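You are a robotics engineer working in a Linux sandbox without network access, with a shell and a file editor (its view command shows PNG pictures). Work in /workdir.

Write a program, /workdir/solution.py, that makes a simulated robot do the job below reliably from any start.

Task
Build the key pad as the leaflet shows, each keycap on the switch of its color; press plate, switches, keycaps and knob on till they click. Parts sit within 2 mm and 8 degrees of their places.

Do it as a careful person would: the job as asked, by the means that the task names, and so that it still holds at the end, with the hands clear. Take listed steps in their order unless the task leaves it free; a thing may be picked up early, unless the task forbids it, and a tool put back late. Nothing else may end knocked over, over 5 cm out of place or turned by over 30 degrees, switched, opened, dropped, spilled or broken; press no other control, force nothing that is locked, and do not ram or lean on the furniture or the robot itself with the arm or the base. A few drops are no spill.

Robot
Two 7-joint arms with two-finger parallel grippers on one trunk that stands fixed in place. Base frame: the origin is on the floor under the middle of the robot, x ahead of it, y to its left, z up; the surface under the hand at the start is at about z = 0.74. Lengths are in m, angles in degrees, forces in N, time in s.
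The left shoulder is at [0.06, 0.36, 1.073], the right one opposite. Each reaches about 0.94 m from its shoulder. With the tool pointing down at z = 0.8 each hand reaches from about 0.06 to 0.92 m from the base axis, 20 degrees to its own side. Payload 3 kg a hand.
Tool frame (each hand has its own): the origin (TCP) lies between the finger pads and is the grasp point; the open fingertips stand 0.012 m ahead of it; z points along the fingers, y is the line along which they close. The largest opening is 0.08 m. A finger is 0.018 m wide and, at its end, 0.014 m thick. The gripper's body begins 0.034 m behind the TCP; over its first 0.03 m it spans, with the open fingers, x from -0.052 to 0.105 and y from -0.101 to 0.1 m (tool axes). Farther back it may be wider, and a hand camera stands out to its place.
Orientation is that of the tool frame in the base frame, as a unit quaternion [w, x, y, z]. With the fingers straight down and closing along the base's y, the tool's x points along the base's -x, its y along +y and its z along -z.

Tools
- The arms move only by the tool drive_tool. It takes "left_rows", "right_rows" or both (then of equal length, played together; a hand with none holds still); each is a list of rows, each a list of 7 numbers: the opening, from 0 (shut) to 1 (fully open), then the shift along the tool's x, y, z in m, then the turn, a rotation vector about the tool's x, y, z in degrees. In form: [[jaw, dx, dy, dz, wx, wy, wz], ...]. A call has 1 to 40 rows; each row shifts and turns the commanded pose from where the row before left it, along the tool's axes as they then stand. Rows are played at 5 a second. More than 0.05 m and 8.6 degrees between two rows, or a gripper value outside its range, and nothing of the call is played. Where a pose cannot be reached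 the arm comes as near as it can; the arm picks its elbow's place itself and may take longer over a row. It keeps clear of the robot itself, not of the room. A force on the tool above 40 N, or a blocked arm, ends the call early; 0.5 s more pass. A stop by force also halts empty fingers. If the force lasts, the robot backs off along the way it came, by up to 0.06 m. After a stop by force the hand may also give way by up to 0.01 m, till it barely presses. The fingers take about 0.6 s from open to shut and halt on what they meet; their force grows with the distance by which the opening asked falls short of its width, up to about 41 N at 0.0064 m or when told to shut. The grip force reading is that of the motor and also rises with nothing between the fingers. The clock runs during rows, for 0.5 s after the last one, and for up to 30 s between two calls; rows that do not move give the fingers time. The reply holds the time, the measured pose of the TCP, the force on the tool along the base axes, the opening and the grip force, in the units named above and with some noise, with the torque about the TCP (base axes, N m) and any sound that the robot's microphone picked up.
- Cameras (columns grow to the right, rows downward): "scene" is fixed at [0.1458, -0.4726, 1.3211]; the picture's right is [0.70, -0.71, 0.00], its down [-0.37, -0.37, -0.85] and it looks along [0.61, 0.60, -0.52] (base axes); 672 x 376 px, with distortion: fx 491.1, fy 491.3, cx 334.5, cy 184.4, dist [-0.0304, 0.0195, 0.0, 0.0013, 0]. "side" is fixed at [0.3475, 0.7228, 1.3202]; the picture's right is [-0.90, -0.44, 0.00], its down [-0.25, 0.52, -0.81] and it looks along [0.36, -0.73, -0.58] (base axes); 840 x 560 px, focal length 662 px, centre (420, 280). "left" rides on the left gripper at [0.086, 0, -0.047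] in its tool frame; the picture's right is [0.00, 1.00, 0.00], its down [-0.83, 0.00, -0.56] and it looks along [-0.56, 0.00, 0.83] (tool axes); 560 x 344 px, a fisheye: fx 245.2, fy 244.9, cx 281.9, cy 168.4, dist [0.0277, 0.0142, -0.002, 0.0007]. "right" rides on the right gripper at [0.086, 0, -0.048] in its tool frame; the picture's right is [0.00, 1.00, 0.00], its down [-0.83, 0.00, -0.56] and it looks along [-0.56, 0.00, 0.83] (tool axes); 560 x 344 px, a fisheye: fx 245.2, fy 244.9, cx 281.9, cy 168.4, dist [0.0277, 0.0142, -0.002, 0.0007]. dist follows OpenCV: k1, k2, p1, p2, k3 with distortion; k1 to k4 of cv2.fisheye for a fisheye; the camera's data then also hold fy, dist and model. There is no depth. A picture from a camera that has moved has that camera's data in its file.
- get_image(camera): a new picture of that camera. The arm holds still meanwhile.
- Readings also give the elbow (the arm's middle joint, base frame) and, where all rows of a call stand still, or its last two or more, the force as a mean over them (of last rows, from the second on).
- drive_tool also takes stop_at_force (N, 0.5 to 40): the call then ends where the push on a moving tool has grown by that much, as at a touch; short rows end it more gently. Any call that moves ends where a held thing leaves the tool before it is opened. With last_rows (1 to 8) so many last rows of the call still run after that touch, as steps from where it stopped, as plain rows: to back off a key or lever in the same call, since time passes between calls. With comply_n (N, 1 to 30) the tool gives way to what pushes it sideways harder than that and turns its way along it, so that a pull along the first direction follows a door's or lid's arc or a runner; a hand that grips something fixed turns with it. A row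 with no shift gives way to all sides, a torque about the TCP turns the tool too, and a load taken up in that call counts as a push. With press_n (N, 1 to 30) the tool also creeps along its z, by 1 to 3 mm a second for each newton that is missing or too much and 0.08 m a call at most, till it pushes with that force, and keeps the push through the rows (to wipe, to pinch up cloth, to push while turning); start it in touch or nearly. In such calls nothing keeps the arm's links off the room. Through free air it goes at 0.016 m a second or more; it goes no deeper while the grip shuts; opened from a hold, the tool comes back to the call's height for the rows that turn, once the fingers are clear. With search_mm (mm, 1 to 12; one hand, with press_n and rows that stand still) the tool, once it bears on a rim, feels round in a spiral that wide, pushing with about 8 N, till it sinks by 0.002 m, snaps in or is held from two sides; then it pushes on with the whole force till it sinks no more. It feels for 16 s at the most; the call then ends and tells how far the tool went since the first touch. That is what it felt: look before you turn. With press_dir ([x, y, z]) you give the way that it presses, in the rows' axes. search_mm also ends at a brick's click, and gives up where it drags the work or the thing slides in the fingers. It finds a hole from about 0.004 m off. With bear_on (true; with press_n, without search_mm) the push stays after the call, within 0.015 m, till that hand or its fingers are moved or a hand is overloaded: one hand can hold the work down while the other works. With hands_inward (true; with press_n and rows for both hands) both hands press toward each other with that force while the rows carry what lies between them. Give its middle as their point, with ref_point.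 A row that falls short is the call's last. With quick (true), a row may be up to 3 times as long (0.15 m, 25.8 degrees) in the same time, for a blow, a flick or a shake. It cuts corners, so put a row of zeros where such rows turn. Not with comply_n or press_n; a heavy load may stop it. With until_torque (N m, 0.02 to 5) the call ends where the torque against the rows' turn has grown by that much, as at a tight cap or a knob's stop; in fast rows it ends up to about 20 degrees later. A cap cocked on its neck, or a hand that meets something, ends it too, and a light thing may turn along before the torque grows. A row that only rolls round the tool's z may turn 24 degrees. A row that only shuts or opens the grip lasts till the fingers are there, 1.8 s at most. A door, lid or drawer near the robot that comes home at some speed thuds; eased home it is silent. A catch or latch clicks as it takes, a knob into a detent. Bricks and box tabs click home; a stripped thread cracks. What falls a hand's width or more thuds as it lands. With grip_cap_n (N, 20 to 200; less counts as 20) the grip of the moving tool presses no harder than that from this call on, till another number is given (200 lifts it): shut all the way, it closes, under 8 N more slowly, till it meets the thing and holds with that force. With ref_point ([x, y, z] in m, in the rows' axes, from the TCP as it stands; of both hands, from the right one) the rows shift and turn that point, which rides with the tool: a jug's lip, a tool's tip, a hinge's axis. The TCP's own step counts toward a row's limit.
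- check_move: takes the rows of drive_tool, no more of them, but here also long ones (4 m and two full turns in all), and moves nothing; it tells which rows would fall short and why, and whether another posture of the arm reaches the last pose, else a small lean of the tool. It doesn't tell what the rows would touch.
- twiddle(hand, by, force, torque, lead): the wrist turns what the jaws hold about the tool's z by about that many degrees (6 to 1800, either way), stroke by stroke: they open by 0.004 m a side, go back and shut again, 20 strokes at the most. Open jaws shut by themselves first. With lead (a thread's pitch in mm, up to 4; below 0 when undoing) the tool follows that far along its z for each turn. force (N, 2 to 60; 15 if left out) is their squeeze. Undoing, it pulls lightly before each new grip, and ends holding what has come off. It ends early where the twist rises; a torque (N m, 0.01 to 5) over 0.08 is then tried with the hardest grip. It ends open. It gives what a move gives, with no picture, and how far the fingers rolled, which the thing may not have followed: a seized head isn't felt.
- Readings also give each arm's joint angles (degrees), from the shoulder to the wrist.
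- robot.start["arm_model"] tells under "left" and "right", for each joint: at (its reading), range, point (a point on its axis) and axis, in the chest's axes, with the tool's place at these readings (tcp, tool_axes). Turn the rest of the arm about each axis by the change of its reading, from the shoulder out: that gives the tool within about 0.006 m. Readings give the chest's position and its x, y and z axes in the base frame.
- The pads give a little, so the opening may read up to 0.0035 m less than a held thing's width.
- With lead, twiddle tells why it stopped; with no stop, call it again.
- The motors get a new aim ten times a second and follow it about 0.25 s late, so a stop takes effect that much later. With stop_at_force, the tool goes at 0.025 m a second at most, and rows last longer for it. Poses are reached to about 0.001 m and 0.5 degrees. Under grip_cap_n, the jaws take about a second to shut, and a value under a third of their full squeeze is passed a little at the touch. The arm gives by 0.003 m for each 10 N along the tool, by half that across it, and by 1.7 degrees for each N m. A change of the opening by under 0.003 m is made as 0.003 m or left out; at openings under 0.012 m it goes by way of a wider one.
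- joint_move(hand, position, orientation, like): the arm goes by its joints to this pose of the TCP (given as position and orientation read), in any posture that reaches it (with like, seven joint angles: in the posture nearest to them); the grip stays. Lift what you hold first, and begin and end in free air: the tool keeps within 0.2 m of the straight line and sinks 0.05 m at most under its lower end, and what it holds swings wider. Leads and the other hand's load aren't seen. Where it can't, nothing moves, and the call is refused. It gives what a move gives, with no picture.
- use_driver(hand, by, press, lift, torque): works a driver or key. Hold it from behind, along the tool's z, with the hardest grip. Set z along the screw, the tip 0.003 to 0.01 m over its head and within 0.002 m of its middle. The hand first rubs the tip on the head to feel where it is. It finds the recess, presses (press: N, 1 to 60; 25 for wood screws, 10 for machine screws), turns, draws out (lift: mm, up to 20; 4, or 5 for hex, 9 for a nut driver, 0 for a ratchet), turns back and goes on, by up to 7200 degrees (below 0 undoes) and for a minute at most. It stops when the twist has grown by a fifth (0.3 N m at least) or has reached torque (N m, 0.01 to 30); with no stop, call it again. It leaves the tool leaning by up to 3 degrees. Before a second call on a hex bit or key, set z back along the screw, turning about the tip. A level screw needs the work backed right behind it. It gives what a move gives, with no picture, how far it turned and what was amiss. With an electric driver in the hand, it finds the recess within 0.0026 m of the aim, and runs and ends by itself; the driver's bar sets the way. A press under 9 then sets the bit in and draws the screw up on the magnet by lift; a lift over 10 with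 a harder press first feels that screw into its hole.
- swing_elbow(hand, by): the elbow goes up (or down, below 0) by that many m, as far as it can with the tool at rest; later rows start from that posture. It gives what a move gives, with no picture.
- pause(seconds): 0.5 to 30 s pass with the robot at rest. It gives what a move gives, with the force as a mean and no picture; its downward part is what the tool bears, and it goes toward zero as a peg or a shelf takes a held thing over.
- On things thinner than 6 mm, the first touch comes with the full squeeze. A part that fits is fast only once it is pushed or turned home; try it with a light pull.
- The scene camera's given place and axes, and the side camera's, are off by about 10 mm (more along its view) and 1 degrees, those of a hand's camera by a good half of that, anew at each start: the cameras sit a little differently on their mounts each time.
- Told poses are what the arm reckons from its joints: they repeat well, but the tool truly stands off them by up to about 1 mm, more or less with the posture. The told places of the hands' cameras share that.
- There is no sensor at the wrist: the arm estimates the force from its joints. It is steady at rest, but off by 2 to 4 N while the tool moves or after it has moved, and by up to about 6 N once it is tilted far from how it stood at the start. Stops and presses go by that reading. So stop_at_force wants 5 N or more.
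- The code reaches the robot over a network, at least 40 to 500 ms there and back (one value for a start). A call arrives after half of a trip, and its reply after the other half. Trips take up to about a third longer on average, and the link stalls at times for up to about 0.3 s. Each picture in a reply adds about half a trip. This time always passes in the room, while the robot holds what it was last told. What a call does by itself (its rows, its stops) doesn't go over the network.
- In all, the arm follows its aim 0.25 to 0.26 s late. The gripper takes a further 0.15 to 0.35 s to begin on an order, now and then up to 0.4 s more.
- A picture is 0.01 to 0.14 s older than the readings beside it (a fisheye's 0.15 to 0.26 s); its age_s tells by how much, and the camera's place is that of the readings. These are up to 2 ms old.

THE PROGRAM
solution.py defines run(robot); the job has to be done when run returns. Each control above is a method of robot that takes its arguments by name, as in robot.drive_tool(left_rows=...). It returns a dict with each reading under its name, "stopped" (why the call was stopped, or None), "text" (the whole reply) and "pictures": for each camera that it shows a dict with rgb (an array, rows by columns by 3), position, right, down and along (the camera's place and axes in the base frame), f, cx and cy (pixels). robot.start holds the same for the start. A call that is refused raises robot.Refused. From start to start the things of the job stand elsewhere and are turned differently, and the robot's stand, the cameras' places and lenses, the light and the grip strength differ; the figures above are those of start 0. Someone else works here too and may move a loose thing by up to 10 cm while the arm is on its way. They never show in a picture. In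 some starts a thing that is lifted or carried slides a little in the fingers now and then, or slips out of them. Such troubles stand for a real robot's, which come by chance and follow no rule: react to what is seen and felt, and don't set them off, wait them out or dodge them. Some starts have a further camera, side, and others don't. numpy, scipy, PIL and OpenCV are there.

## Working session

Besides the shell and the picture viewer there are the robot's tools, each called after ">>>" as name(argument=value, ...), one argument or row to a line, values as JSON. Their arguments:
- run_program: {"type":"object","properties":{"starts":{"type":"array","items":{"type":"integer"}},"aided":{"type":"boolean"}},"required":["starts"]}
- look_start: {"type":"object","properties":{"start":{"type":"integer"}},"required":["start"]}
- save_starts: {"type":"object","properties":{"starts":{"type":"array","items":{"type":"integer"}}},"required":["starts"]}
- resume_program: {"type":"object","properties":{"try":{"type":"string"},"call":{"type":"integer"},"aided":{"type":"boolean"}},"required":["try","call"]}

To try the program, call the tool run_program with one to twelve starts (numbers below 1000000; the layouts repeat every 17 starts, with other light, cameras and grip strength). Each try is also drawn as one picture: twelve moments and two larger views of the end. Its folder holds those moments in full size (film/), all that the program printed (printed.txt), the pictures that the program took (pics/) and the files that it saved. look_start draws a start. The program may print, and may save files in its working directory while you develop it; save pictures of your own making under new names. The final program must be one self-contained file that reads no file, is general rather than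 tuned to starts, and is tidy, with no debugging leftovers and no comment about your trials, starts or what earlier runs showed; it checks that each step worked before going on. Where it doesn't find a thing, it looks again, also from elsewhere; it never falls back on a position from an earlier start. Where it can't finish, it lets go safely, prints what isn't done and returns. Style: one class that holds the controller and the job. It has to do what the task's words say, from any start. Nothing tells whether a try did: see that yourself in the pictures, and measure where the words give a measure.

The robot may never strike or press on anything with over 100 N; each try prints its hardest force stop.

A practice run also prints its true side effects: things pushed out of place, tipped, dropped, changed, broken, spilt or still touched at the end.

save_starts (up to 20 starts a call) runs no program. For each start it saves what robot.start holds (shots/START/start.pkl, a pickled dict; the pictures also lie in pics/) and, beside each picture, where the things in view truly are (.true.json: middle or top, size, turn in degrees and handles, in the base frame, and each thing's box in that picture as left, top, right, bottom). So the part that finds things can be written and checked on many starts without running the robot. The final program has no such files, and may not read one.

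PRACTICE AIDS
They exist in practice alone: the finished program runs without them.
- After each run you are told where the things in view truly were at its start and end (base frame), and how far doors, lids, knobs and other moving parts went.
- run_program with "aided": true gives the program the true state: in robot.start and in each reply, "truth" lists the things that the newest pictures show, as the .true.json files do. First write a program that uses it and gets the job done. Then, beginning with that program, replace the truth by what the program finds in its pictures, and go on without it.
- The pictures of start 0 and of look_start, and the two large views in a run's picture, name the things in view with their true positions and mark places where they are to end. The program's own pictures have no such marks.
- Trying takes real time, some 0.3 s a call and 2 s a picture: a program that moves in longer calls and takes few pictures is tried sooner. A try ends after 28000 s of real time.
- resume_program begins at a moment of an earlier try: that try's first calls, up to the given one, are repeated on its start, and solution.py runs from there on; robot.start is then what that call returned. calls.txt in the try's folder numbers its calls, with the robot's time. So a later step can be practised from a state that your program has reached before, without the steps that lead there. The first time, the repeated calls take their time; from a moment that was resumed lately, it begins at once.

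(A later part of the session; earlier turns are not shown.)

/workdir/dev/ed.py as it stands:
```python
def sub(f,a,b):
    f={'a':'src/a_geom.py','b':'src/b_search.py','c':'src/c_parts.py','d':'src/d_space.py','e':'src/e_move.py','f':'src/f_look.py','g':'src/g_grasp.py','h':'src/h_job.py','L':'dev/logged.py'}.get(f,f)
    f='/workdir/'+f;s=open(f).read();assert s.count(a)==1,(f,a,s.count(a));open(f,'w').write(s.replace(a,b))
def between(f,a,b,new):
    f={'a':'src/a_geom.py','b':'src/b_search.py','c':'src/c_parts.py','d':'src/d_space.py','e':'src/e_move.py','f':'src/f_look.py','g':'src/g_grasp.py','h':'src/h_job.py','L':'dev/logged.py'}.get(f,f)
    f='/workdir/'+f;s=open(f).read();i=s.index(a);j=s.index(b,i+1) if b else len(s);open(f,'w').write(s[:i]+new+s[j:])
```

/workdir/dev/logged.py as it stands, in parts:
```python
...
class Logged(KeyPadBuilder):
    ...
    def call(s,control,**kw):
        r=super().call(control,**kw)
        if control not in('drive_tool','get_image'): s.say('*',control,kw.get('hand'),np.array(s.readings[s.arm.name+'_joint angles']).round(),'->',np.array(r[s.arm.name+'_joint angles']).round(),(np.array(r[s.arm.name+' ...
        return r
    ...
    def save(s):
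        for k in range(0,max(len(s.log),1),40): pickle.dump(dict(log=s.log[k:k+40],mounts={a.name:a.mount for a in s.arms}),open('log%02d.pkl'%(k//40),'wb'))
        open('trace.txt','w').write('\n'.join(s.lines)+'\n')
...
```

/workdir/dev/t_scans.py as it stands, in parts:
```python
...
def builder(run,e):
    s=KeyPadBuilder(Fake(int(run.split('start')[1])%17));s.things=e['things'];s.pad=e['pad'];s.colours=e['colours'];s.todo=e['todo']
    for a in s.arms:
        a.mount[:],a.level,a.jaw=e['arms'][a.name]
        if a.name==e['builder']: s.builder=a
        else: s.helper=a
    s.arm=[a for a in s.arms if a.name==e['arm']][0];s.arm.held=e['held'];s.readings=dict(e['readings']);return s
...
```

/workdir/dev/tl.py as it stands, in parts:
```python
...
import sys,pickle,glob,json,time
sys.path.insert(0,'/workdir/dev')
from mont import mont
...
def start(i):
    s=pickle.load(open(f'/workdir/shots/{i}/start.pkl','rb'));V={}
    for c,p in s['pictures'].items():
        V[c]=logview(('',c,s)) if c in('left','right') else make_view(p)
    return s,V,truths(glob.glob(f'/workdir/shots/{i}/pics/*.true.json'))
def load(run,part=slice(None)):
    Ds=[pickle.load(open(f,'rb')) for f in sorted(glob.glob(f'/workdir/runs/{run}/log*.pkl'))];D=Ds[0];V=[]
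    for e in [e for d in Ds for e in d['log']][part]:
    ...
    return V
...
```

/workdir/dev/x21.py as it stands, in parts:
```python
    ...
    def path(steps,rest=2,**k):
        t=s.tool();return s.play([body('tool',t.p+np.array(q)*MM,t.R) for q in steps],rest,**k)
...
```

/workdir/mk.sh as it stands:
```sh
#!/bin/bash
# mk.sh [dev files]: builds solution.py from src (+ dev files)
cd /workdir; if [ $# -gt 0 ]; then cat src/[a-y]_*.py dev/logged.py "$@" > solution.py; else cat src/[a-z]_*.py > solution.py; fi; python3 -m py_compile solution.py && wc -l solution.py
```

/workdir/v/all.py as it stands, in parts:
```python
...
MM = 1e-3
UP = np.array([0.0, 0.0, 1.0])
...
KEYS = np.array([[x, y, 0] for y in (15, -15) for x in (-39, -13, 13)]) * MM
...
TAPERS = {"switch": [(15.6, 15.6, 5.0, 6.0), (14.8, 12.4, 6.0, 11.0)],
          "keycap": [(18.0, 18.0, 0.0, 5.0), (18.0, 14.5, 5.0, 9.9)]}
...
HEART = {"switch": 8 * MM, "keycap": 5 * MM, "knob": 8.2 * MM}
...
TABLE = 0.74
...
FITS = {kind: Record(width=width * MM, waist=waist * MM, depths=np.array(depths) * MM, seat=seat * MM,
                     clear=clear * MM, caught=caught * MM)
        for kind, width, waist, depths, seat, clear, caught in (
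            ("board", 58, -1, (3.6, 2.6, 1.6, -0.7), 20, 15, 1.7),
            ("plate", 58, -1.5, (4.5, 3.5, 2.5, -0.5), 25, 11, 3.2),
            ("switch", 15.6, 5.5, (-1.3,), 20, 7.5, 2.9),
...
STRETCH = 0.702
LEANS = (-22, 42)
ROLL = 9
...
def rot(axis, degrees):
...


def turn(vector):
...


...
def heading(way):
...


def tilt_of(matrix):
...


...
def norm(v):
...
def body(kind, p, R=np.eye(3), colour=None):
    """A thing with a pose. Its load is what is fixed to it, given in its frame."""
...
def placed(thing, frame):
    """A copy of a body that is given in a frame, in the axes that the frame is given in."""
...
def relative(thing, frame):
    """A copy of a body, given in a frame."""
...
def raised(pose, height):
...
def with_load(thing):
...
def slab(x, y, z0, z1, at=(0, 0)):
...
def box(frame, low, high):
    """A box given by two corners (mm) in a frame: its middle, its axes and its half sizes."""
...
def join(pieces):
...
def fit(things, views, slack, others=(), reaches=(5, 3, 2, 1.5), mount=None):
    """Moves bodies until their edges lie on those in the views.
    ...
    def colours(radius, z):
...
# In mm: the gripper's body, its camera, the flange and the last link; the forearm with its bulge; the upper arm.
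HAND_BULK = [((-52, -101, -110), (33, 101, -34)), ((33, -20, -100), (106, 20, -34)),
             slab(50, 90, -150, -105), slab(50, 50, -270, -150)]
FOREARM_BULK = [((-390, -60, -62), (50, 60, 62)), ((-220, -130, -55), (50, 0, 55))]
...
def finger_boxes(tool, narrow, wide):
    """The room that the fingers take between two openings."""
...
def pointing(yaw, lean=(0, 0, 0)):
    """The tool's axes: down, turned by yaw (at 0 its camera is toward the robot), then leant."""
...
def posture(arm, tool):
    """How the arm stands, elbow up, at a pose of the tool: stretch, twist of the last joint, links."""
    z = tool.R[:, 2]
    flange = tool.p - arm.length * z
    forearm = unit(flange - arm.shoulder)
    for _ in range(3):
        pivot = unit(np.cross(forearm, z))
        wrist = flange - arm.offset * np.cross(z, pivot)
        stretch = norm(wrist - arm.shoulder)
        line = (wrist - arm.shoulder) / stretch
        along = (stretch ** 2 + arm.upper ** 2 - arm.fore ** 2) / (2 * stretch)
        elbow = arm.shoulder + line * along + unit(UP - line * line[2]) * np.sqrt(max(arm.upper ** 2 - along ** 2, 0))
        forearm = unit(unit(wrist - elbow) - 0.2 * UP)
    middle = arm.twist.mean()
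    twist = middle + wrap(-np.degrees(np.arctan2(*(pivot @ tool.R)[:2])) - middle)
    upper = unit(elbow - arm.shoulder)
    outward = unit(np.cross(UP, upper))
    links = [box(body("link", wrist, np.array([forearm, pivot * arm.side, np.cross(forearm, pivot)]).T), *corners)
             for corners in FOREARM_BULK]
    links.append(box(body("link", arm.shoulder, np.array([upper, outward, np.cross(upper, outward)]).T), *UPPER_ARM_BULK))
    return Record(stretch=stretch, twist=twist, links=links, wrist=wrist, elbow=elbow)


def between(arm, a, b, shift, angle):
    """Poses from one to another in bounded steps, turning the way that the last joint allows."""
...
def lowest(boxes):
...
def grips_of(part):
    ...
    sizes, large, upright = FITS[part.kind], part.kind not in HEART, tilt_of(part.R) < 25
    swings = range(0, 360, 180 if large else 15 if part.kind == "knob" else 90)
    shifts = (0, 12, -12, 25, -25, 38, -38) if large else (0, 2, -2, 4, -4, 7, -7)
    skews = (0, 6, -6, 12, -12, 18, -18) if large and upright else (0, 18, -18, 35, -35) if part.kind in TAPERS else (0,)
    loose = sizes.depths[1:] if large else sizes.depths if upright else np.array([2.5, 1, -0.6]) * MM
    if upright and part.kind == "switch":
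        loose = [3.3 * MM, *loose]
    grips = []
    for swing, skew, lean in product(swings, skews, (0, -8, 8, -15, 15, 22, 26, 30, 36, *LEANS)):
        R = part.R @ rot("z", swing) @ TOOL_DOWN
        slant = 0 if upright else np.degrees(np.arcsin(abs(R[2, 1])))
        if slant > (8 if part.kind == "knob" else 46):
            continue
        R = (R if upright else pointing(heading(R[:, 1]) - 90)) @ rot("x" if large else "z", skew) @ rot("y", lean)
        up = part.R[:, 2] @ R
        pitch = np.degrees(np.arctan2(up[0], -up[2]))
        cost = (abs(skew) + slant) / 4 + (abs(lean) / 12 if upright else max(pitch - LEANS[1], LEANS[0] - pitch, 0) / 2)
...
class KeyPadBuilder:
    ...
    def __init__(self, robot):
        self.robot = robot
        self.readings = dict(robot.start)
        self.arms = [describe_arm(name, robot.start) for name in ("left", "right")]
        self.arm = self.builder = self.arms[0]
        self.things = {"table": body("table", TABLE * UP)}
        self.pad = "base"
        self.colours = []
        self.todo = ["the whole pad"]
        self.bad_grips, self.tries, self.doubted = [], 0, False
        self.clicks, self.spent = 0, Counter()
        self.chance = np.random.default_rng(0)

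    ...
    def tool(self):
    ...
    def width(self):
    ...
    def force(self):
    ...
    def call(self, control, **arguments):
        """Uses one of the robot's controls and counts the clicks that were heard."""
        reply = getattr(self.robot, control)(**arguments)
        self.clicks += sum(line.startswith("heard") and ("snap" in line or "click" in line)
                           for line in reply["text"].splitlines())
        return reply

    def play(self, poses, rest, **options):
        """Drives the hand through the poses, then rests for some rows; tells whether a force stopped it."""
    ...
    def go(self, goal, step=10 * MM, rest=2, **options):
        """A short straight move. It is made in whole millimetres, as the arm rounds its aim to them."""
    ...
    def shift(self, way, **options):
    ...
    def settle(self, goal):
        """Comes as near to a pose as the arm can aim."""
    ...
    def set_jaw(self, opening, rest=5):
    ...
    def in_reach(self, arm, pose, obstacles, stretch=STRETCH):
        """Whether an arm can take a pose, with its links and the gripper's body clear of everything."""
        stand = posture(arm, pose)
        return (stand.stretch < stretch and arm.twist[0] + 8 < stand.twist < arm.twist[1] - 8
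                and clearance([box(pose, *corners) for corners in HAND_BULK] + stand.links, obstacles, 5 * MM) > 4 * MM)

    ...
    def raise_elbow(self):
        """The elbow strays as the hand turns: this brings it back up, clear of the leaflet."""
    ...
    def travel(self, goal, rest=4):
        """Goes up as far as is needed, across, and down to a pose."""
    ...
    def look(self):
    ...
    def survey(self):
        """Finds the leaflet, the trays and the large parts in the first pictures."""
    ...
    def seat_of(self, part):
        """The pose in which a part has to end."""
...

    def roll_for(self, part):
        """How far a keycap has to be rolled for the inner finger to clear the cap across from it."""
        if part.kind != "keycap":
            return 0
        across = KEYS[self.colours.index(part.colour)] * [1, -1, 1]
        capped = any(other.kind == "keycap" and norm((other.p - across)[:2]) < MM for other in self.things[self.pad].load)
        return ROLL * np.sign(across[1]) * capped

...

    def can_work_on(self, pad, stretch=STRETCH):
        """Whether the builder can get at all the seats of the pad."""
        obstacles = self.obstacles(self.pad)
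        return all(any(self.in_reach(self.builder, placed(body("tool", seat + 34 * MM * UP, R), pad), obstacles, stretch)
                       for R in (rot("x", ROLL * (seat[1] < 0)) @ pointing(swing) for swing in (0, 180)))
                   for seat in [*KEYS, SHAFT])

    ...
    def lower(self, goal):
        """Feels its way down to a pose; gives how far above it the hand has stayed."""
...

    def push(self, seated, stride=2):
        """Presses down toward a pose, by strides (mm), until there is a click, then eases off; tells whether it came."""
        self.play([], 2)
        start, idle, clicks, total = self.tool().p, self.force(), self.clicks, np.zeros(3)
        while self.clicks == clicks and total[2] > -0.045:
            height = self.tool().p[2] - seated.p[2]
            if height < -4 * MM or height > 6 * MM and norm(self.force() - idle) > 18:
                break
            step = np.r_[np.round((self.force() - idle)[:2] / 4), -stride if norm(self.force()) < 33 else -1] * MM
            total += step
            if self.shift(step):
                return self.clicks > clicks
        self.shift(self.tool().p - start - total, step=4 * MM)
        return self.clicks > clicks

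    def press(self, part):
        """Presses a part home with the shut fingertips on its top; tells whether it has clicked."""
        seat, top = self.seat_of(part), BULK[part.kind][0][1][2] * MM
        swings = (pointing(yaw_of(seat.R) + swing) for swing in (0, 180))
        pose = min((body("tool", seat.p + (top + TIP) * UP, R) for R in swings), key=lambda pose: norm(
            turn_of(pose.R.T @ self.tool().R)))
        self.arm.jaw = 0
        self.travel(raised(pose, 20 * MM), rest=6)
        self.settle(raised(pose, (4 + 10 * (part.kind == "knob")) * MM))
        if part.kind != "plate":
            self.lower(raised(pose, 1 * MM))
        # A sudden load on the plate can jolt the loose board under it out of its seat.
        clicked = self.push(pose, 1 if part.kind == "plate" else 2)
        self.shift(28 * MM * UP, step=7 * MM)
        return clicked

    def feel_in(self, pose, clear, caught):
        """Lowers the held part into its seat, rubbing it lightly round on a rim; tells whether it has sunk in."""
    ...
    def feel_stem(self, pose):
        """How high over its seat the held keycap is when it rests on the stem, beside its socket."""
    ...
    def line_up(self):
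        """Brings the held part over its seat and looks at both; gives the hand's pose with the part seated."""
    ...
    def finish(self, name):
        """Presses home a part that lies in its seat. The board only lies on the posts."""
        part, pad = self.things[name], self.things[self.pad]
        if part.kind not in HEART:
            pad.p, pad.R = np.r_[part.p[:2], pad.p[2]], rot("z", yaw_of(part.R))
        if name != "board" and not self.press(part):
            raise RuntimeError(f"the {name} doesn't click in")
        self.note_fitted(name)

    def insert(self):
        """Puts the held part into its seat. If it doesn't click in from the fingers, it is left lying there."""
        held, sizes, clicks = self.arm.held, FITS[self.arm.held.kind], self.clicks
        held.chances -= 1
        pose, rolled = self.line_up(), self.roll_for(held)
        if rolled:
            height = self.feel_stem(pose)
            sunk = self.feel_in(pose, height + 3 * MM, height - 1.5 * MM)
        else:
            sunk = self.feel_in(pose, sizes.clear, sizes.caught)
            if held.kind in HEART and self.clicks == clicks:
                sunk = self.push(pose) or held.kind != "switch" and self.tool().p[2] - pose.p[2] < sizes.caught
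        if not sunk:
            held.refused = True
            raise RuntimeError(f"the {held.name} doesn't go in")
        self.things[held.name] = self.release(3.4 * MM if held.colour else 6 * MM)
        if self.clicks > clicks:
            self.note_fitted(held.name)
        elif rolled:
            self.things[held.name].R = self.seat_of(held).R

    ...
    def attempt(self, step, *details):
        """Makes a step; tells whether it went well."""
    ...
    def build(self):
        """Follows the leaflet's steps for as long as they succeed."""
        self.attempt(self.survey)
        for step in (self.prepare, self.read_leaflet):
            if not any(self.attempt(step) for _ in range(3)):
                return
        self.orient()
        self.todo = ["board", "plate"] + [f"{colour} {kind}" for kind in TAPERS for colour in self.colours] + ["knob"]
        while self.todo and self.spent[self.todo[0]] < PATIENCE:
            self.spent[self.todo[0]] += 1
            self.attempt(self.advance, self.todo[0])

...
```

```bash
cd /workdir && cat > dev/x42.py <<'E'
def run(robot):
    s=Logged(robot)
    try:
        s.survey();s.arm.jaw=.25;a=s.arm;P=np.array([.52,.42*a.side,TABLE])
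        for lean in (0,-20,-25,-29,-33,-38,42,47,52,57,62):
            R=pointing(-90*a.side*(1 if lean<0 else -1)*0+(0 if lean<=0 else 180*-a.side*.999))@rot('y',lean)
            pose=body('tool',P+UP*.1,R);low=lowest(finger_boxes(pose,.02,.02))-pose.p[2]
            pose.p[2]=TABLE-low
            bodylow=lowest([box(pose,*c) for c in HAND_BULK])-TABLE
            s.play(between(a,s.tool(),raised(pose,.07),.03,7),3)
            s.go(raised(pose,max(-bodylow,0)+.008))
            h=s.lower(raised(pose,-.004))-.004
            print(lean,'touch %.1f predicted %.1f'%(h*1e3,max(-bodylow,0)*1e3),s.readings[a.name+'_ft_torque'],180-tilt_of(s.tool().R))
            s.shift(.07*UP)
    except Exception: traceback.print_exc(limit=-3)
    finally: s.save()
E
./mk.sh dev/x42.py
```

```text
1924 solution.py
```

>>> run_program(
  starts=[3],
  aided=true,
)

```text
start 3: the program ran to its end; ended at 123 s after 57 calls; force stops 0; side effects: none; picture: runs/054_start3/film.png
truly, at the start (base frame, m): pad base middle [0.72, 0.118, 0.754], turned -87.0 degrees; pad circuit board middle [0.746, 0.308, 0.768], turned -92.0 degrees; switch plate middle [0.651, 0.312, 0.757], turned -92.0 degrees; red switch middle [0.607, -0.064, 0.752], turned 87.0 degrees; yellow switch middle [0.615, -0.125, 0.752], turned -90.0 degrees; blue switch middle [0.658, -0.161, 0.752], turned -8.0 degrees; green switch middle [0.646, -0.045, 0.752], turned -38.0 degrees; orange switch middle [0.684, 0.009, 0.748], turned 90.0 degrees; purple switch middle [0.615, -0.081, 0.752], turned -90.0 degrees; red keycap middle [0.608, -0.156, 0.749], turned -7.0 degrees; yellow keycap middle [0.685, -0.082, 0.749], turned 14.0 degrees; blue keycap middle [0.739, -0.026, 0.749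], turned 11.0 degrees; green keycap middle [0.722, -0.096, 0.749], turned 85.0 degrees; orange keycap middle [0.677, -0.126, 0.749], turned -29.0 degrees; purple keycap middle [0.68, -0.045, 0.749], turned -165.0 degrees; volume knob middle [0.733, -0.162, 0.752], turned 115.0 degrees
truly, at the end (base frame, m): pad base middle [0.72, 0.118, 0.754], turned -87.0 degrees; pad circuit board middle [0.746, 0.308, 0.768], turned -92.0 degrees; switch plate middle [0.651, 0.312, 0.757], turned -92.0 degrees; red switch middle [0.607, -0.064, 0.752], turned 87.0 degrees; yellow switch middle [0.615, -0.125, 0.752], turned -90.0 degrees; blue switch middle [0.658, -0.161, 0.752], turned -8.0 degrees; green switch middle [0.646, -0.045, 0.752], turned -38.0 degrees; orange switch middle [0.684, 0.009, 0.748], turned 90.0 degrees; purple switch middle [0.615, -0.081, 0.752], turned -90.0 degrees; red keycap middle [0.608, -0.156, 0.749], turned -7.0 degrees; yellow keycap middle [0.685, -0.082, 0.749], turned 14.0 degrees; blue keycap middle [0.739, -0.026, 0.749], turned 11.0 degrees; green keycap middle [0.722, -0.096, 0.749], turned 85.0 degrees; orange keycap middle [0.677, -0.126, 0.749], turned -29.0 degrees; purple keycap middle [0.68, -0.045, 0.749], turned -165.0 degrees; volume knob middle [0.733, -0.162, 0.752], turned 115.0 degrees
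0 touch 0.3 predicted 0.0 [0.06, 0.06, -0.11] 0.11459152083185131
-20 touch 0.2 predicted 0.0 [0.03, 0.15, -0.17] 19.923359365311768
-25 touch 0.0 predicted 0.0 [-0.02, 0.09, -0.18] 25.182157715102903
-29 touch 2.7 predicted 6.5 [0.16, 0.29, -0.2] 28.01780606175913
-33 touch 18.2 predicted 14.0 [0.04, 0.07, -0.22] 29.562797120511163
-38 touch 60.7 predicted 23.2 [0.05, 0.13, -0.17] 33.26786081941796
42 touch 62.3 predicted 0.0 [-0.06, -0.02, -0.21] 34.33602558732403
47 touch 112.7 predicted 0.0 [-0.05, 0.19, -0.21] 38.13147557492189
52 touch 150.0 predicted 5.4 [-0.05, -0.02, -0.2] 41.13228832150145
57 touch 172.8 predicted 10.8 [0.13, 0.23, -0.04] 43.998352705485814
62 touch 194.2 predicted 16.2 [0.02, 0.12, -0.12] 46.76731588559042
```

```bash
cd /workdir && python3 -c "
import pickle,numpy as np
s=pickle.load(open('shots/3/start.pkl','rb'))
for n in ('left','right'): print(s['arm_model'][n]['range'],s['arm_model'][n]['at'])
"; tail -22 runs/054_start3/trace.txt | cut -c1-150; tail -5 runs/054_start3/calls.txt | cut -c1-300
```

```text
[[-164.0, 164.0], [-99.0, 99.0], [-164.0, 164.0], [6.0, 174.0], [-164.0, 164.0], [-33.0, 179.0], [-209.0, 119.0]] [7.66, -6.98, 6.8, 128.94, 0.97, 58.0, 13.95]
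[[-164.0, 164.0], [-99.0, 99.0], [-164.0, 164.0], [6.0, 174.0], [-164.0, 164.0], [-33.0, 179.0], [-209.0, 119.0]] [6.68, -1.37, 6.48, 124.42, 0.18, 56.93, 13.02]
  28    0    70 . l 41 [524.3 422.8 815.9] F [ 1.7  0.1 -2.6] w20.2  
  29    0    73 . l 7 [524.3 422.4 885.3] F [ 1.6 -0.5 -3.7] w20.2  
  30    0    76 . l 26 [523.3 422.  858.7] F [ 0.7  0.  -3.7] w20.2  
  31    0    77 . l 16 [523.8 421.8 856. ] F [ 1.7  0.2 -2.7] w20.2  
  33    0    86 . l 53 [529.1 429.7 817.5] F [ 1.4  0.8 -3.5] w20.2  
  34    0    89 . l 7 [528.6 429.7 887.1] F [ 1.2 -0.5 -4.6] w20.2  
  35    0    90 . l 7 [525.9 426.8 868.4] F [ 2.1 -0.1 -3.5] w20.2  
  36    0    91 . l 11 [525.9 426.6 868.9] F [ 1.8 -0.1 -3.5] w20.2  
  38    0    93 . l 60 [525.9 426.7 867.7] F [ 2.   0.7 -2.3] w20.2  
  39    0    96 . l 7 [526.  427.4 938.4] F [ 1.3 -0.1 -3.2] w20.2  
  40    0    97 . l 5 [524.3 425.1 909. ] F [ 2.8  0.1 -1.6] w20.2  
  41    0    98 . l 15 [525.4 425.7 908.1] F [ 2.1  0.5 -1.9] w20.2  
  44    0   101 . l 79 [523.7 425.8 904.7] F [ 2.   0.5 -3.8] w20.2  
  45    0   104 . l 7 [523.8 425.7 974. ] F [ 0.8 -0.2 -4.9] w20.2  
  46    0   105 . l 5 [524.  425.2 940.2] F [ 2.   0.4 -2.2] w20.2  
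  47    0   106 . l 17 [523.7 426.  939. ] F [ 2.   0.  -2.7] w20.2  
  50    0   110 . l 95 [520.5 426.7 927. ] F [ 2.7 -0.2 -2.7] w20.2  
  51    0   113 . l 8 [520.6 427.2 996.8] F [ 1.1  0.3 -5.7] w20.2  
  52    0   114 . l 6 [521.1 426.5 961.5] F [ 2.1 -0.3 -3.2] w20.2  
  53    0   115 . l 19 [521.3 426.4 959. ] F [ 2.3 -0.2 -2. ] w20.2  
  56    0   120 . l 105 [520.1 430.9 947.9] F [ 2.2 -0.1 -3.5] w20.2  
  57    0   123 . l 8 [ 520.4  431.5 1017.3] F [ 1.2  0.9 -4.5] w20.2  
53 115.3 s drive_tool
54 116.8 s drive_tool
55 118.5 s drive_tool
56 120.0 s drive_tool
57 122.7 s drive_tool
```

```bash
cd /workdir && cat > dev/x42.py <<'E'
def run(robot):
    s=Logged(robot)
    try:
        s.survey();s.arm.jaw=.25;a=s.arm;first=1
        for P in ((.52,.42),(.66,.45),(.72,.3),(.5,.1)):
            P=np.array([P[0],P[1]*a.side,TABLE+.06]);h=heading(P-a.shoulder)
            s.travel(body('tool',P,pointing(h-60*a.side)));s.raise_elbow()
            print(P,np.array(s.readings[a.name+'_joint angles']).round())
            for d in range(0,360,45):
                ax=rot('z',h+d)[:,1]@s.tool().R
                rows=[[.25,0,0,0,*(-ax*4).tolist()]]*15
                t=robot.check_move(**{a.name+'_rows':rows})['text']
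                st=[posture(a,body('tool',P,s.tool().R@turn(np.radians(-ax*4*k)))) for k in range(1,16)]
                m=next((k+1 for k,x in enumerate(st) if x.stretch>STRETCH or not a.twist[0]+8<x.twist<a.twist[1]-8),None)
                print('  ',d,'model',m,t.replace('\n',' ')[:330 if first and 'short' in t else 170]);first=first and 'short' not in t
    except Exception: traceback.print_exc(limit=-3)
    finally: s.save()
E
./mk.sh dev/x42.py
```

```text
1925 solution.py
```

>>> run_program(
  starts=[3],
  aided=true,
)

```text
start 3: the program ran to its end; ended at 28 s after 38 calls; force stops 0; side effects: none; picture: runs/055_start3/film.png
truly, at the start (base frame, m): pad base middle [0.72, 0.118, 0.754], turned -87.0 degrees; pad circuit board middle [0.746, 0.308, 0.768], turned -92.0 degrees; switch plate middle [0.651, 0.312, 0.757], turned -92.0 degrees; red switch middle [0.607, -0.064, 0.752], turned 87.0 degrees; yellow switch middle [0.615, -0.125, 0.752], turned -90.0 degrees; blue switch middle [0.658, -0.161, 0.752], turned -8.0 degrees; green switch middle [0.646, -0.045, 0.752], turned -38.0 degrees; orange switch middle [0.684, 0.009, 0.748], turned 90.0 degrees; purple switch middle [0.615, -0.081, 0.752], turned -90.0 degrees; red keycap middle [0.608, -0.156, 0.749], turned -7.0 degrees; yellow keycap middle [0.685, -0.082, 0.749], turned 14.0 degrees; blue keycap middle [0.739, -0.026, 0.749], turned 11.0 degrees; green keycap middle [0.722, -0.096, 0.749], turned 85.0 degrees; orange keycap middle [0.677, -0.126, 0.749], turned -29.0 degrees; purple keycap middle [0.68, -0.045, 0.749], turned -165.0 degrees; volume knob middle [0.733, -0.162, 0.752], turned 115.0 degrees
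truly, at the end (base frame, m): pad base middle [0.72, 0.118, 0.754], turned -87.0 degrees; pad circuit board middle [0.746, 0.308, 0.768], turned -92.0 degrees; switch plate middle [0.651, 0.312, 0.757], turned -92.0 degrees; red switch middle [0.607, -0.064, 0.752], turned 87.0 degrees; yellow switch middle [0.615, -0.125, 0.752], turned -90.0 degrees; blue switch middle [0.658, -0.161, 0.752], turned -8.0 degrees; green switch middle [0.646, -0.045, 0.752], turned -38.0 degrees; orange switch middle [0.684, 0.009, 0.748], turned 90.0 degrees; purple switch middle [0.615, -0.081, 0.752], turned -90.0 degrees; red keycap middle [0.608, -0.156, 0.749], turned -7.0 degrees; yellow keycap middle [0.685, -0.082, 0.749], turned 14.0 degrees; blue keycap middle [0.739, -0.026, 0.749], turned 11.0 degrees; green keycap middle [0.722, -0.096, 0.749], turned 85.0 degrees; orange keycap middle [0.677, -0.126, 0.749], turned -29.0 degrees; purple keycap middle [0.68, -0.045, 0.749], turned -165.0 degrees; volume knob middle [0.733, -0.162, 0.752], turned 115.0 degrees
 fall short: row 14, 15 (row 14: joint 5 at its end (1 is at the shoulder); short by 0.0 m and 4.0 degrees; no clear posture reaches the last pose from here; it does with the tool turned by [-5.0, 12.0, -7.0] degrees about the base axes)
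   45 model None every row is in reach
   90 model None every row is in reach
   135 model None every row is in reach
   180 model None every row is in reach
   225 model None every row is in reach
   270 model None every row is in reach
   315 model None every row is in reach
[0.66 0.45 0.8 ] [ -6.  34.  -2. 114.   3.  32. -62.]
   0 model 10 left hand would fall short: row 15 (row 15: joint 5 at its end (1 is at the shoulder); short by 0.0 m and 4.0 degrees; no clear posture reaches the last pose from here; i
   45 model None every row is in reach
   90 model None every row is in reach
   135 model None every row is in reach
   180 model 12 left hand would fall short: row 14, 15 (row 14: the arm is stretched; short by 0.0 m and 4.0 degrees; no clear posture reaches the last pose from here; it does with the t
   225 model None every row is in reach
   270 model None every row is in reach
   315 model None every row is in reach
[0.72 0.3  0.8 ] [  4.  42.   2. 100.  -2.  39. -58.]
   0 model 12 every row is in reach
   45 model None every row is in reach
   90 model None every row is in reach
   135 model 11 left hand would fall short: row 14, 15 (row 14: the arm is stretched; short by 0.001 m and 4.0 degrees; no clear posture reaches the last pose from here; it does with the
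   180 model 9 left hand would fall short: row 10, 11, 12, 13, 14, 15 (row 10: the arm is stretched; short by 0.001 m and 3.0 degrees; no clear posture reaches the last pose from here)
   225 model 11 left hand would fall short: row 13, 14, 15 (row 13: the arm is stretched; short by 0.0 m and 3.0 degrees; no clear posture reaches the last pose from here; it does with t
   270 model None every row is in reach
   315 model None every row is in reach
[0.5 0.1 0.8] [ 21.  23.   9. 135.  -9.  22. -54.]
   0 model 9 left hand would fall short: row 14, 15 (row 14: joint 5 at its end (1 is at the shoulder); short by 0.001 m and 4.0 degrees; no clear posture reaches the last pose from h
   45 model None every row is in reach
   90 model None every row is in reach
   135 model None every row is in reach
   180 model None every row is in reach
   225 model None every row is in reach
   270 model None every row is in reach
   315 model None every row is in reach
```

```bash
cd /workdir && cat > v/e1.py <<'E'
import sys;sys.path.insert(0,'/workdir/dev')
from ed import *
sub('d','''"""How the arm stands, elbow up, at a pose of the tool: stretch, twist of the last joint, links."""''','''"""How the arm stands, elbow up, at a pose of the tool: stretch, bend of the wrist, twist of the last joint, links."""''')
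sub('d','''    return Record(stretch=stretch, twist=twist, links=links, wrist=wrist, elbow=elbow)''','''    return Record(stretch=stretch, bend=np.cross(forearm, z) @ outward, twist=twist, links=links, elbow=elbow)''')
sub('e','''        return (stand.stretch < stretch and arm.twist[0] + 8''','''        return (stand.stretch < stretch and stand.bend > 0.05 and arm.twist[0] + 8''')
E
python3 v/e1.py; grep -n '\.wrist' src/*.py dev/*.py; cat > dev/x42.py <<'E'
def run(robot):
    s=Logged(robot)
    try:
        s.survey();s.arm.jaw=.25;a=s.arm;P=np.array([.52,.46*a.side,TABLE]);h=heading(P-a.shoulder)
        for lean in (0,-25,-29,-33,-38,42,47,52,57,62):
            R=pointing(h-90*a.side)@rot('y',lean)
            pose=body('tool',P+UP*.1,R);low=lowest(finger_boxes(pose,.02,.02))-pose.p[2]
            pose.p[2]=TABLE-low
            bodylow=lowest([box(pose,*c) for c in HAND_BULK])-TABLE
            s.play(between(a,s.tool(),raised(pose,.07),.03,7),3)
            s.go(raised(pose,max(-bodylow,0)+.008))
            t=s.lower(raised(pose,-.004))-.004
            q=np.array(s.readings[a.name+'_joint angles']);st=posture(a,s.tool())
            print(lean,'touch %.1f predicted %.1f'%(t*1e3,max(-bodylow,0)*1e3),'%.1f'%(180-tilt_of(s.tool().R)),q.round(),'bend %.2f true %.2f'%(st.bend,np.sin(np.radians(q[5]))*np.cos(np.radians(q[4]))),'twist %.0f'%st.twist,(s.readings[a.name+'_elbow']-st.elbow)*1e3)
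            s.shift(.07*UP)
    except Exception: traceback.print_exc(limit=-3)
    finally: s.save()
E
./mk.sh dev/x42.py
```

```text
1925 solution.py
```

>>> run_program(
  starts=[3],
  aided=true,
)

```text
start 3: the program ran to its end; ended at 118 s after 51 calls; force stops 0; side effects: none; picture: runs/056_start3/film.png
truly, at the start (base frame, m): pad base middle [0.72, 0.118, 0.754], turned -87.0 degrees; pad circuit board middle [0.746, 0.308, 0.768], turned -92.0 degrees; switch plate middle [0.651, 0.312, 0.757], turned -92.0 degrees; red switch middle [0.607, -0.064, 0.752], turned 87.0 degrees; yellow switch middle [0.615, -0.125, 0.752], turned -90.0 degrees; blue switch middle [0.658, -0.161, 0.752], turned -8.0 degrees; green switch middle [0.646, -0.045, 0.752], turned -38.0 degrees; orange switch middle [0.684, 0.009, 0.748], turned 90.0 degrees; purple switch middle [0.615, -0.081, 0.752], turned -90.0 degrees; red keycap middle [0.608, -0.156, 0.749], turned -7.0 degrees; yellow keycap middle [0.685, -0.082, 0.749], turned 14.0 degrees; blue keycap middle [0.739, -0.026, 0.749], turned 11.0 degrees; green keycap middle [0.722, -0.096, 0.749], turned 85.0 degrees; orange keycap middle [0.677, -0.126, 0.749], turned -29.0 degrees; purple keycap middle [0.68, -0.045, 0.749], turned -165.0 degrees; volume knob middle [0.733, -0.162, 0.752], turned 115.0 degrees
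truly, at the end (base frame, m): pad base middle [0.72, 0.118, 0.754], turned -87.0 degrees; pad circuit board middle [0.746, 0.308, 0.768], turned -92.0 degrees; switch plate middle [0.651, 0.312, 0.757], turned -92.0 degrees; red switch middle [0.607, -0.064, 0.752], turned 87.0 degrees; yellow switch middle [0.615, -0.125, 0.752], turned -90.0 degrees; blue switch middle [0.658, -0.161, 0.752], turned -8.0 degrees; green switch middle [0.646, -0.045, 0.752], turned -38.0 degrees; orange switch middle [0.684, 0.009, 0.748], turned 90.0 degrees; purple switch middle [0.615, -0.081, 0.752], turned -90.0 degrees; red keycap middle [0.608, -0.156, 0.749], turned -7.0 degrees; yellow keycap middle [0.685, -0.082, 0.749], turned 14.0 degrees; blue keycap middle [0.739, -0.026, 0.749], turned 11.0 degrees; green keycap middle [0.722, -0.096, 0.749], turned 85.0 degrees; orange keycap middle [0.677, -0.126, 0.749], turned -29.0 degrees; purple keycap middle [0.68, -0.045, 0.749], turned -165.0 degrees; volume knob middle [0.733, -0.162, 0.752], turned 115.0 degrees
0 touch 0.1 predicted 0.0 0.1 [-10.  27.  -2. 140.   4.  12. -93.] bend 0.35 true 0.22 twist -90 [ 0.57 -6.37  0.12]
-25 touch 0.1 predicted 0.0 24.7 [ -33.   29.   17.  135.   42.   25. -135.] bend 0.40 true 0.32 twist -134 [-11.74  38.49  -2.55]
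-29 touch 0.4 predicted 6.5 28.8 [ -36.   30.   18.  134.   45.   29. -140.] bend 0.41 true 0.34 twist -138 [-14.27  41.07  -4.01]
-33 touch 0.4 predicted 14.0 32.9 [ -38.   31.   18.  133.   47.   32. -143.] bend 0.42 true 0.36 twist -141 [-15.74  42.58  -3.75]
-38 touch 3.8 predicted 23.2 37.3 [ -40.   31.   18.  132.   49.   37. -146.] bend 0.43 true 0.39 twist -143 [-18.05  43.05  -3.76]
42 touch 0.3 predicted 0.0 41.8 [ 17.  33. -19. 131. -52.  40. -31.] bend 0.42 true 0.40 twist -33 [  0.14 -49.68  -5.08]
47 touch 0.1 predicted 0.0 47.2 [ 19.  35. -18. 129. -53.  46. -29.] bend 0.44 true 0.44 twist -31 [ -2.23 -50.72  -4.8 ]
52 touch 0.1 predicted 5.4 51.8 [ 20.  37. -18. 127. -54.  50. -26.] bend 0.44 true 0.45 twist -28 [ -3.37 -50.89  -4.72]
57 touch 4.8 predicted 10.8 56.6 [ 22.  38. -18. 125. -54.  56. -25.] bend 0.45 true 0.48 twist -28 [ -4.79 -50.92  -5.66]
62 touch 10.8 predicted 16.2 61.6 [ 23.  39. -17. 124. -55.  61. -24.] bend 0.45 true 0.50 twist -26 [ -6.36 -51.14  -5.36]
```

```bash
cd /workdir
cat > v/e1.py <<'E'
import sys;sys.path.insert(0,'/workdir/dev')
from ed import *
sub('a','LEANS = (-22, 42)','LEANS = (-28, 46)')
sub('d','''HAND_BULK = [((-52, -101, -110), (33, 101, -34)), ((33, -20, -100), (106, 20, -34)),
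             slab(50, 90, -150, -105), slab(50, 50, -270, -150)]''','''HAND_BULK = [((-46, -101, -110), (33, 101, -34)), ((33, -20, -46), (86, 20, -34)), ((-52, -20, -100), (106, 20, -46)),
             slab(50, 90, -150, -105), slab(50, 50, -270, -150)]''')
sub('d','(0, -8, 8, -15, 15, 22, 26, 30, 36, *LEANS)','(0, -8, 8, -15, 15, -22, 22, 26, 30, 38, *LEANS)')
sub('e','self.clicks, self.spent = 0, Counter()','self.clicks, self.pops, self.spent = 0, 0, Counter()')
between('e','        """Uses one of the robot\'s controls','        return reply','''        """Uses one of the robot's controls; counts the clicks of parts going home and the pops of parts coming loose."""
        reply = getattr(self.robot, control)(**arguments)
        heard = " ".join(line for line in reply["text"].splitlines() if line.startswith("heard"))
        self.clicks += heard.count("snap") + heard.count("click")
        self.pops += heard.count("pop")
''')
between('g','    def roll_for','    def can_work_on','''    def ways_in(self, part):
        """The ways to put a part in, best first: the axis of the pad that the fingers close along, and a roll about x.

        A finger doesn't fit between two keycaps, unless the hand is rolled to keep that finger high.
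        """
        pad = self.things[self.pad]
        place = relative(self.seat_of(part), pad).p
        caps = [np.abs(other.p - place) for other in pad.load if other.kind == part.kind == "keycap"]
        beside, across = (any(apart[axis] < 35 * MM and apart[1 - axis] < MM for apart in caps) for axis in (0, 1))
        return [(0, 0)] * (not beside) + [(1, -ROLL * np.sign(place[1]))] if across else [(1, 0)]

    def seat_pose(self, held):
        """The builder's pose at which what it holds is in its seat, or None if it has none."""
        seat, obstacles, hand = self.seat_of(held), self.obstacles(held.name), relative(body("tool", 0 * UP), held)
        swings = {"board": [0], "plate": [0], "knob": range(0, 360, 10)}.get(held.kind, range(0, 360, 90))
        for axis, roll in self.ways_in(held):
            poses = [placed(hand, body("seat", seat.p, seat.R @ rot("x", roll) @ rot("z", swing))) for swing in swings]
            poses = [pose for pose in poses if abs(pose.R[:, 1] @ seat.R[:, axis]) > 0.95
                     and self.in_reach(self.builder, pose, obstacles, STRETCH + 0.008)]
            if poses:
                return min(poses, key=lambda pose: abs(posture(self.builder, pose).twist - self.builder.twist.mean()))
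        return None

''')
between('g','    def push(','    def press(','''    def spare_clicks(self):
        """How many more parts have clicked home than count as fitted; below 0 if one of these has come loose."""
        fitted = sum(part.kind not in ("base", "board") for part in with_load(self.things[self.pad]))
        return self.clicks - self.pops - fitted

    def push(self, seated, stride=2):
        """Presses down toward a pose, by strides (mm), until there is a click, then eases off; tells whether it came.

        If a part has come loose before, the first click may be its own, so the push goes on.
        """
        self.play([], 2)
        start, idle, clicks, total = self.tool().p, self.force(), self.clicks, np.zeros(3)
        while total[2] > -0.045:
            height, load = self.tool().p[2] - seated.p[2], self.force() - idle
            if (self.clicks > clicks and (self.spare_clicks() > 0 or norm(self.force()) > 32)
                    or height < -4 * MM or height > 6 * MM and norm(load) > 18):
                break
            step = np.r_[np.round(load[:2] / 4), -stride if norm(self.force()) < 33 else -1] * MM
            total += step
            if self.shift(step):
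                return self.clicks > clicks
        self.shift(self.tool().p - start - total, step=4 * MM)
        return self.clicks > clicks

''')
sub('g','''        if name != "board" and not self.press(part):''','''        if name != "board" and not self.press(part) and self.spare_clicks() < 1:''')
sub('g','''        pose, rolled = self.line_up(), self.roll_for(held)
''','''        pose = self.line_up()
        rolled = held.kind == "keycap" and tilt_of(placed(held, pose).R) > ROLL / 2
''')
sub('g','if held.kind in HEART and self.clicks == clicks:','if held.kind in HEART and (self.clicks == clicks or self.spare_clicks() < 1):')
sub('h','''        self.todo = ["board", "plate"] + [f"{colour} {kind}" for kind in TAPERS for colour in self.colours] + ["knob"]
''','''        # Of the second row's keycaps the middle one comes last: that leaves room for the fingers at the outer ones.
        self.todo = (["board", "plate"] + [f"{colour} switch" for colour in self.colours]
                     + [f"{self.colours[key]} keycap" for key in (0, 1, 2, 3, 5, 4)] + ["knob"])
''')
E
python3 v/e1.py; cat > dev/x43.py <<'E'
def script(s):
    global ROLL
    s.pops=0;s.clicks=sum(p.kind not in('base','board') for p in with_load(s.things['plate']));name=s.arm.held.name
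    s.ways_in=lambda part:[(1,ROLL)]
    def pad():
        v=s.look();t=copy(s.things['plate']);fit([t],[v],(3,3,.01,.01,.01,2),[],(12,8,5,3,2,1.5));return t
    for ROLL,lift,play in ((9,0,2),(12,1,2),(12,2,2),(15,1,2),(15,2,2),(12,0,2),(15,0,2),(12,1,2),(12,2,2),(15,1,2),(9,2,2),(9,0,3.4),(9,0,3.4)):
        held=s.arm.held
        pose=s.line_up();h=s.feel_stem(pose);ok=s.feel_in(pose,h+3*MM,h-1.5*MM);z=s.tool().p[2]
        s.shift(lift*MM*UP);a=pad();at=s.tool();w=s.width();s.arm.held=None
        s.set_jaw(w+play*MM,4);b=pad();w2=s.width();t1=s.truth[name]['tilt']
        s.shift(28*MM*UP,step=7*MM);c=pad();T=s.truth[name];s.things['plate']=c;seat=s.seat_of(held)
        k=lambda u:((u.p+u.R@KEYS[3]-a.p-a.R@KEYS[3])@a.R*1e3)[:2].round(1)
        print(ROLL,lift,play,ok,'ref %.1f drop %.1f w %.1f>%.1f'%(h*1e3,(h-z+pose.p[2])*1e3,w*1e3,w2*1e3),'kick',k(b),k(c),'tilt',t1,T['tilt'],T['foot_top_z'][0],s.pops)
        s.things[name]=raised(seat,MM)
        if T['tilt']<10 and T['foot_top_z'][0]>.77:
            g=body('tool',at.p+seat.p-a.p-a.R@(KEYS[3]+(FITS['keycap'].seat-FITS['plate'].seat)*UP),at.R);g.p[2]=z+.001
            s.arm.jaw=19/80;s.settle(raised(g,.012));s.lower(g);s.set_jaw(13.5*MM,6);s.shift(24*MM*UP,step=6*MM);s.set_jaw(0,3)
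            if s.width()>.015: s.arm.held=held;del s.things[name];continue
        for n in range(14):
            if s.arm.held and s.arm.held.chances and s.arm.held.name==name: break
            s.attempt(s.advance,name)
        else: return
E
python3 dev/mkres.py 049_start17 c710 dev/x43.py
```

```text
1968 solution.py
call 710 t 1506.9 line_up
```

>>> resume_program(
  try="049_start17",
  call=710,
  aided=true,
)

```text
start 17: the program ran to its end; ended at 3497 s after 908 calls; force stops 0; side effects: none; picture: runs/057_start17/film.png
truly, at the start (base frame, m): pad base middle [0.651, 0.103, 0.754], turned -152.0 degrees; pad circuit board middle [0.734, 0.304, 0.768], turned -105.0 degrees; switch plate middle [0.643, 0.329, 0.757], turned -105.0 degrees; red switch middle [0.648, -0.072, 0.752], turned 47.0 degrees; yellow switch middle [0.737, -0.028, 0.752], turned -27.0 degrees; blue switch middle [0.882, -0.189, 0.748], turned 142.0 degrees; green switch middle [0.65, -0.033, 0.752], turned -176.0 degrees; orange switch middle [0.684, -0.037, 0.752], turned -94.0 degrees; purple switch middle [0.574, -0.118, 0.748], turned -18.0 degrees; red keycap middle [0.76, -0.09, 0.749], turned 170.0 degrees; yellow keycap middle [0.762, -0.125, 0.749], turned -90.0 degrees; blue keycap middle [0.736, -0.167, 0.749], turned 76.0 degrees; green keycap middle [0.662, -0.123, 0.749], turned -113.0 degrees; orange keycap middle [0.647, -0.166, 0.749], turned 104.0 degrees; purple keycap middle [0.722, -0.124, 0.749], turned -35.0 degrees; volume knob middle [0.616, -0.126, 0.752], turned -19.0 degrees
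truly, at the end (base frame, m): pad base middle [0.658, 0.096, 0.754], turned -154.0 degrees; pad circuit board middle [0.657, 0.097, 0.77], turned -154.0 degrees; switch plate middle [0.658, 0.096, 0.763], turned -154.0 degrees; red switch middle [0.699, 0.1, 0.768], turned -64.0 degrees; yellow switch middle [0.676, 0.089, 0.768], turned -154.0 degrees; blue switch middle [0.653, 0.077, 0.768], turned 26.0 degrees; green switch middle [0.686, 0.127, 0.768], turned 26.0 degrees; orange switch middle [0.663, 0.116, 0.768], turned -154.0 degrees; purple switch middle [0.639, 0.104, 0.768], turned -64.0 degrees; red keycap middle [0.699, 0.1, 0.776], turned 116.0 degrees; yellow keycap middle [0.676, 0.089, 0.776], turned -154.0 degrees; blue keycap middle [0.653, 0.077, 0.776], turned 26.0 degrees; green keycap middle [0.686, 0.127, 0.776], turned 26.0 degrees; orange keycap middle [0.648, -0.166, 0.749], turned 104.0 degrees; purple keycap middle [0.723, -0.124, 0.749], turned -35.0 degrees; volume knob middle [0.617, -0.126, 0.752], turned -19.0 degrees
9 0 2 True ref 4.2 drop 1.8 w 16.8>18.8 kick [-0.4  1.4] [-0.5  1.4] tilt 1 0 0.773 0
12 1 2 True ref 7.9 drop 1.7 w 16.0>17.9 kick [-0.1  0.1] [-0.3  0.1] tilt 0 0 0.773 0
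233 green keycap is not to be found.
Traceback (most recent call last):
  File "solution.py", line 1943, in run
    try: script(s)
         ~~~~~~^^^
  File "solution.py", line 1967, in script
    s.attempt(s.advance,name)
    ~~~~~~~~~^^^^^^^^^^^^^^^^
  File "solution.py", line 1892, in attempt
    if s.same>3 or s.robot.n>s.cap: raise KeyError('repeats')
                                    ^^^^^^^^^^^^^^^^^^^^^^^^^
KeyError: 'repeats'
calls 908 todo ['orange keycap', 'purple keycap']
```

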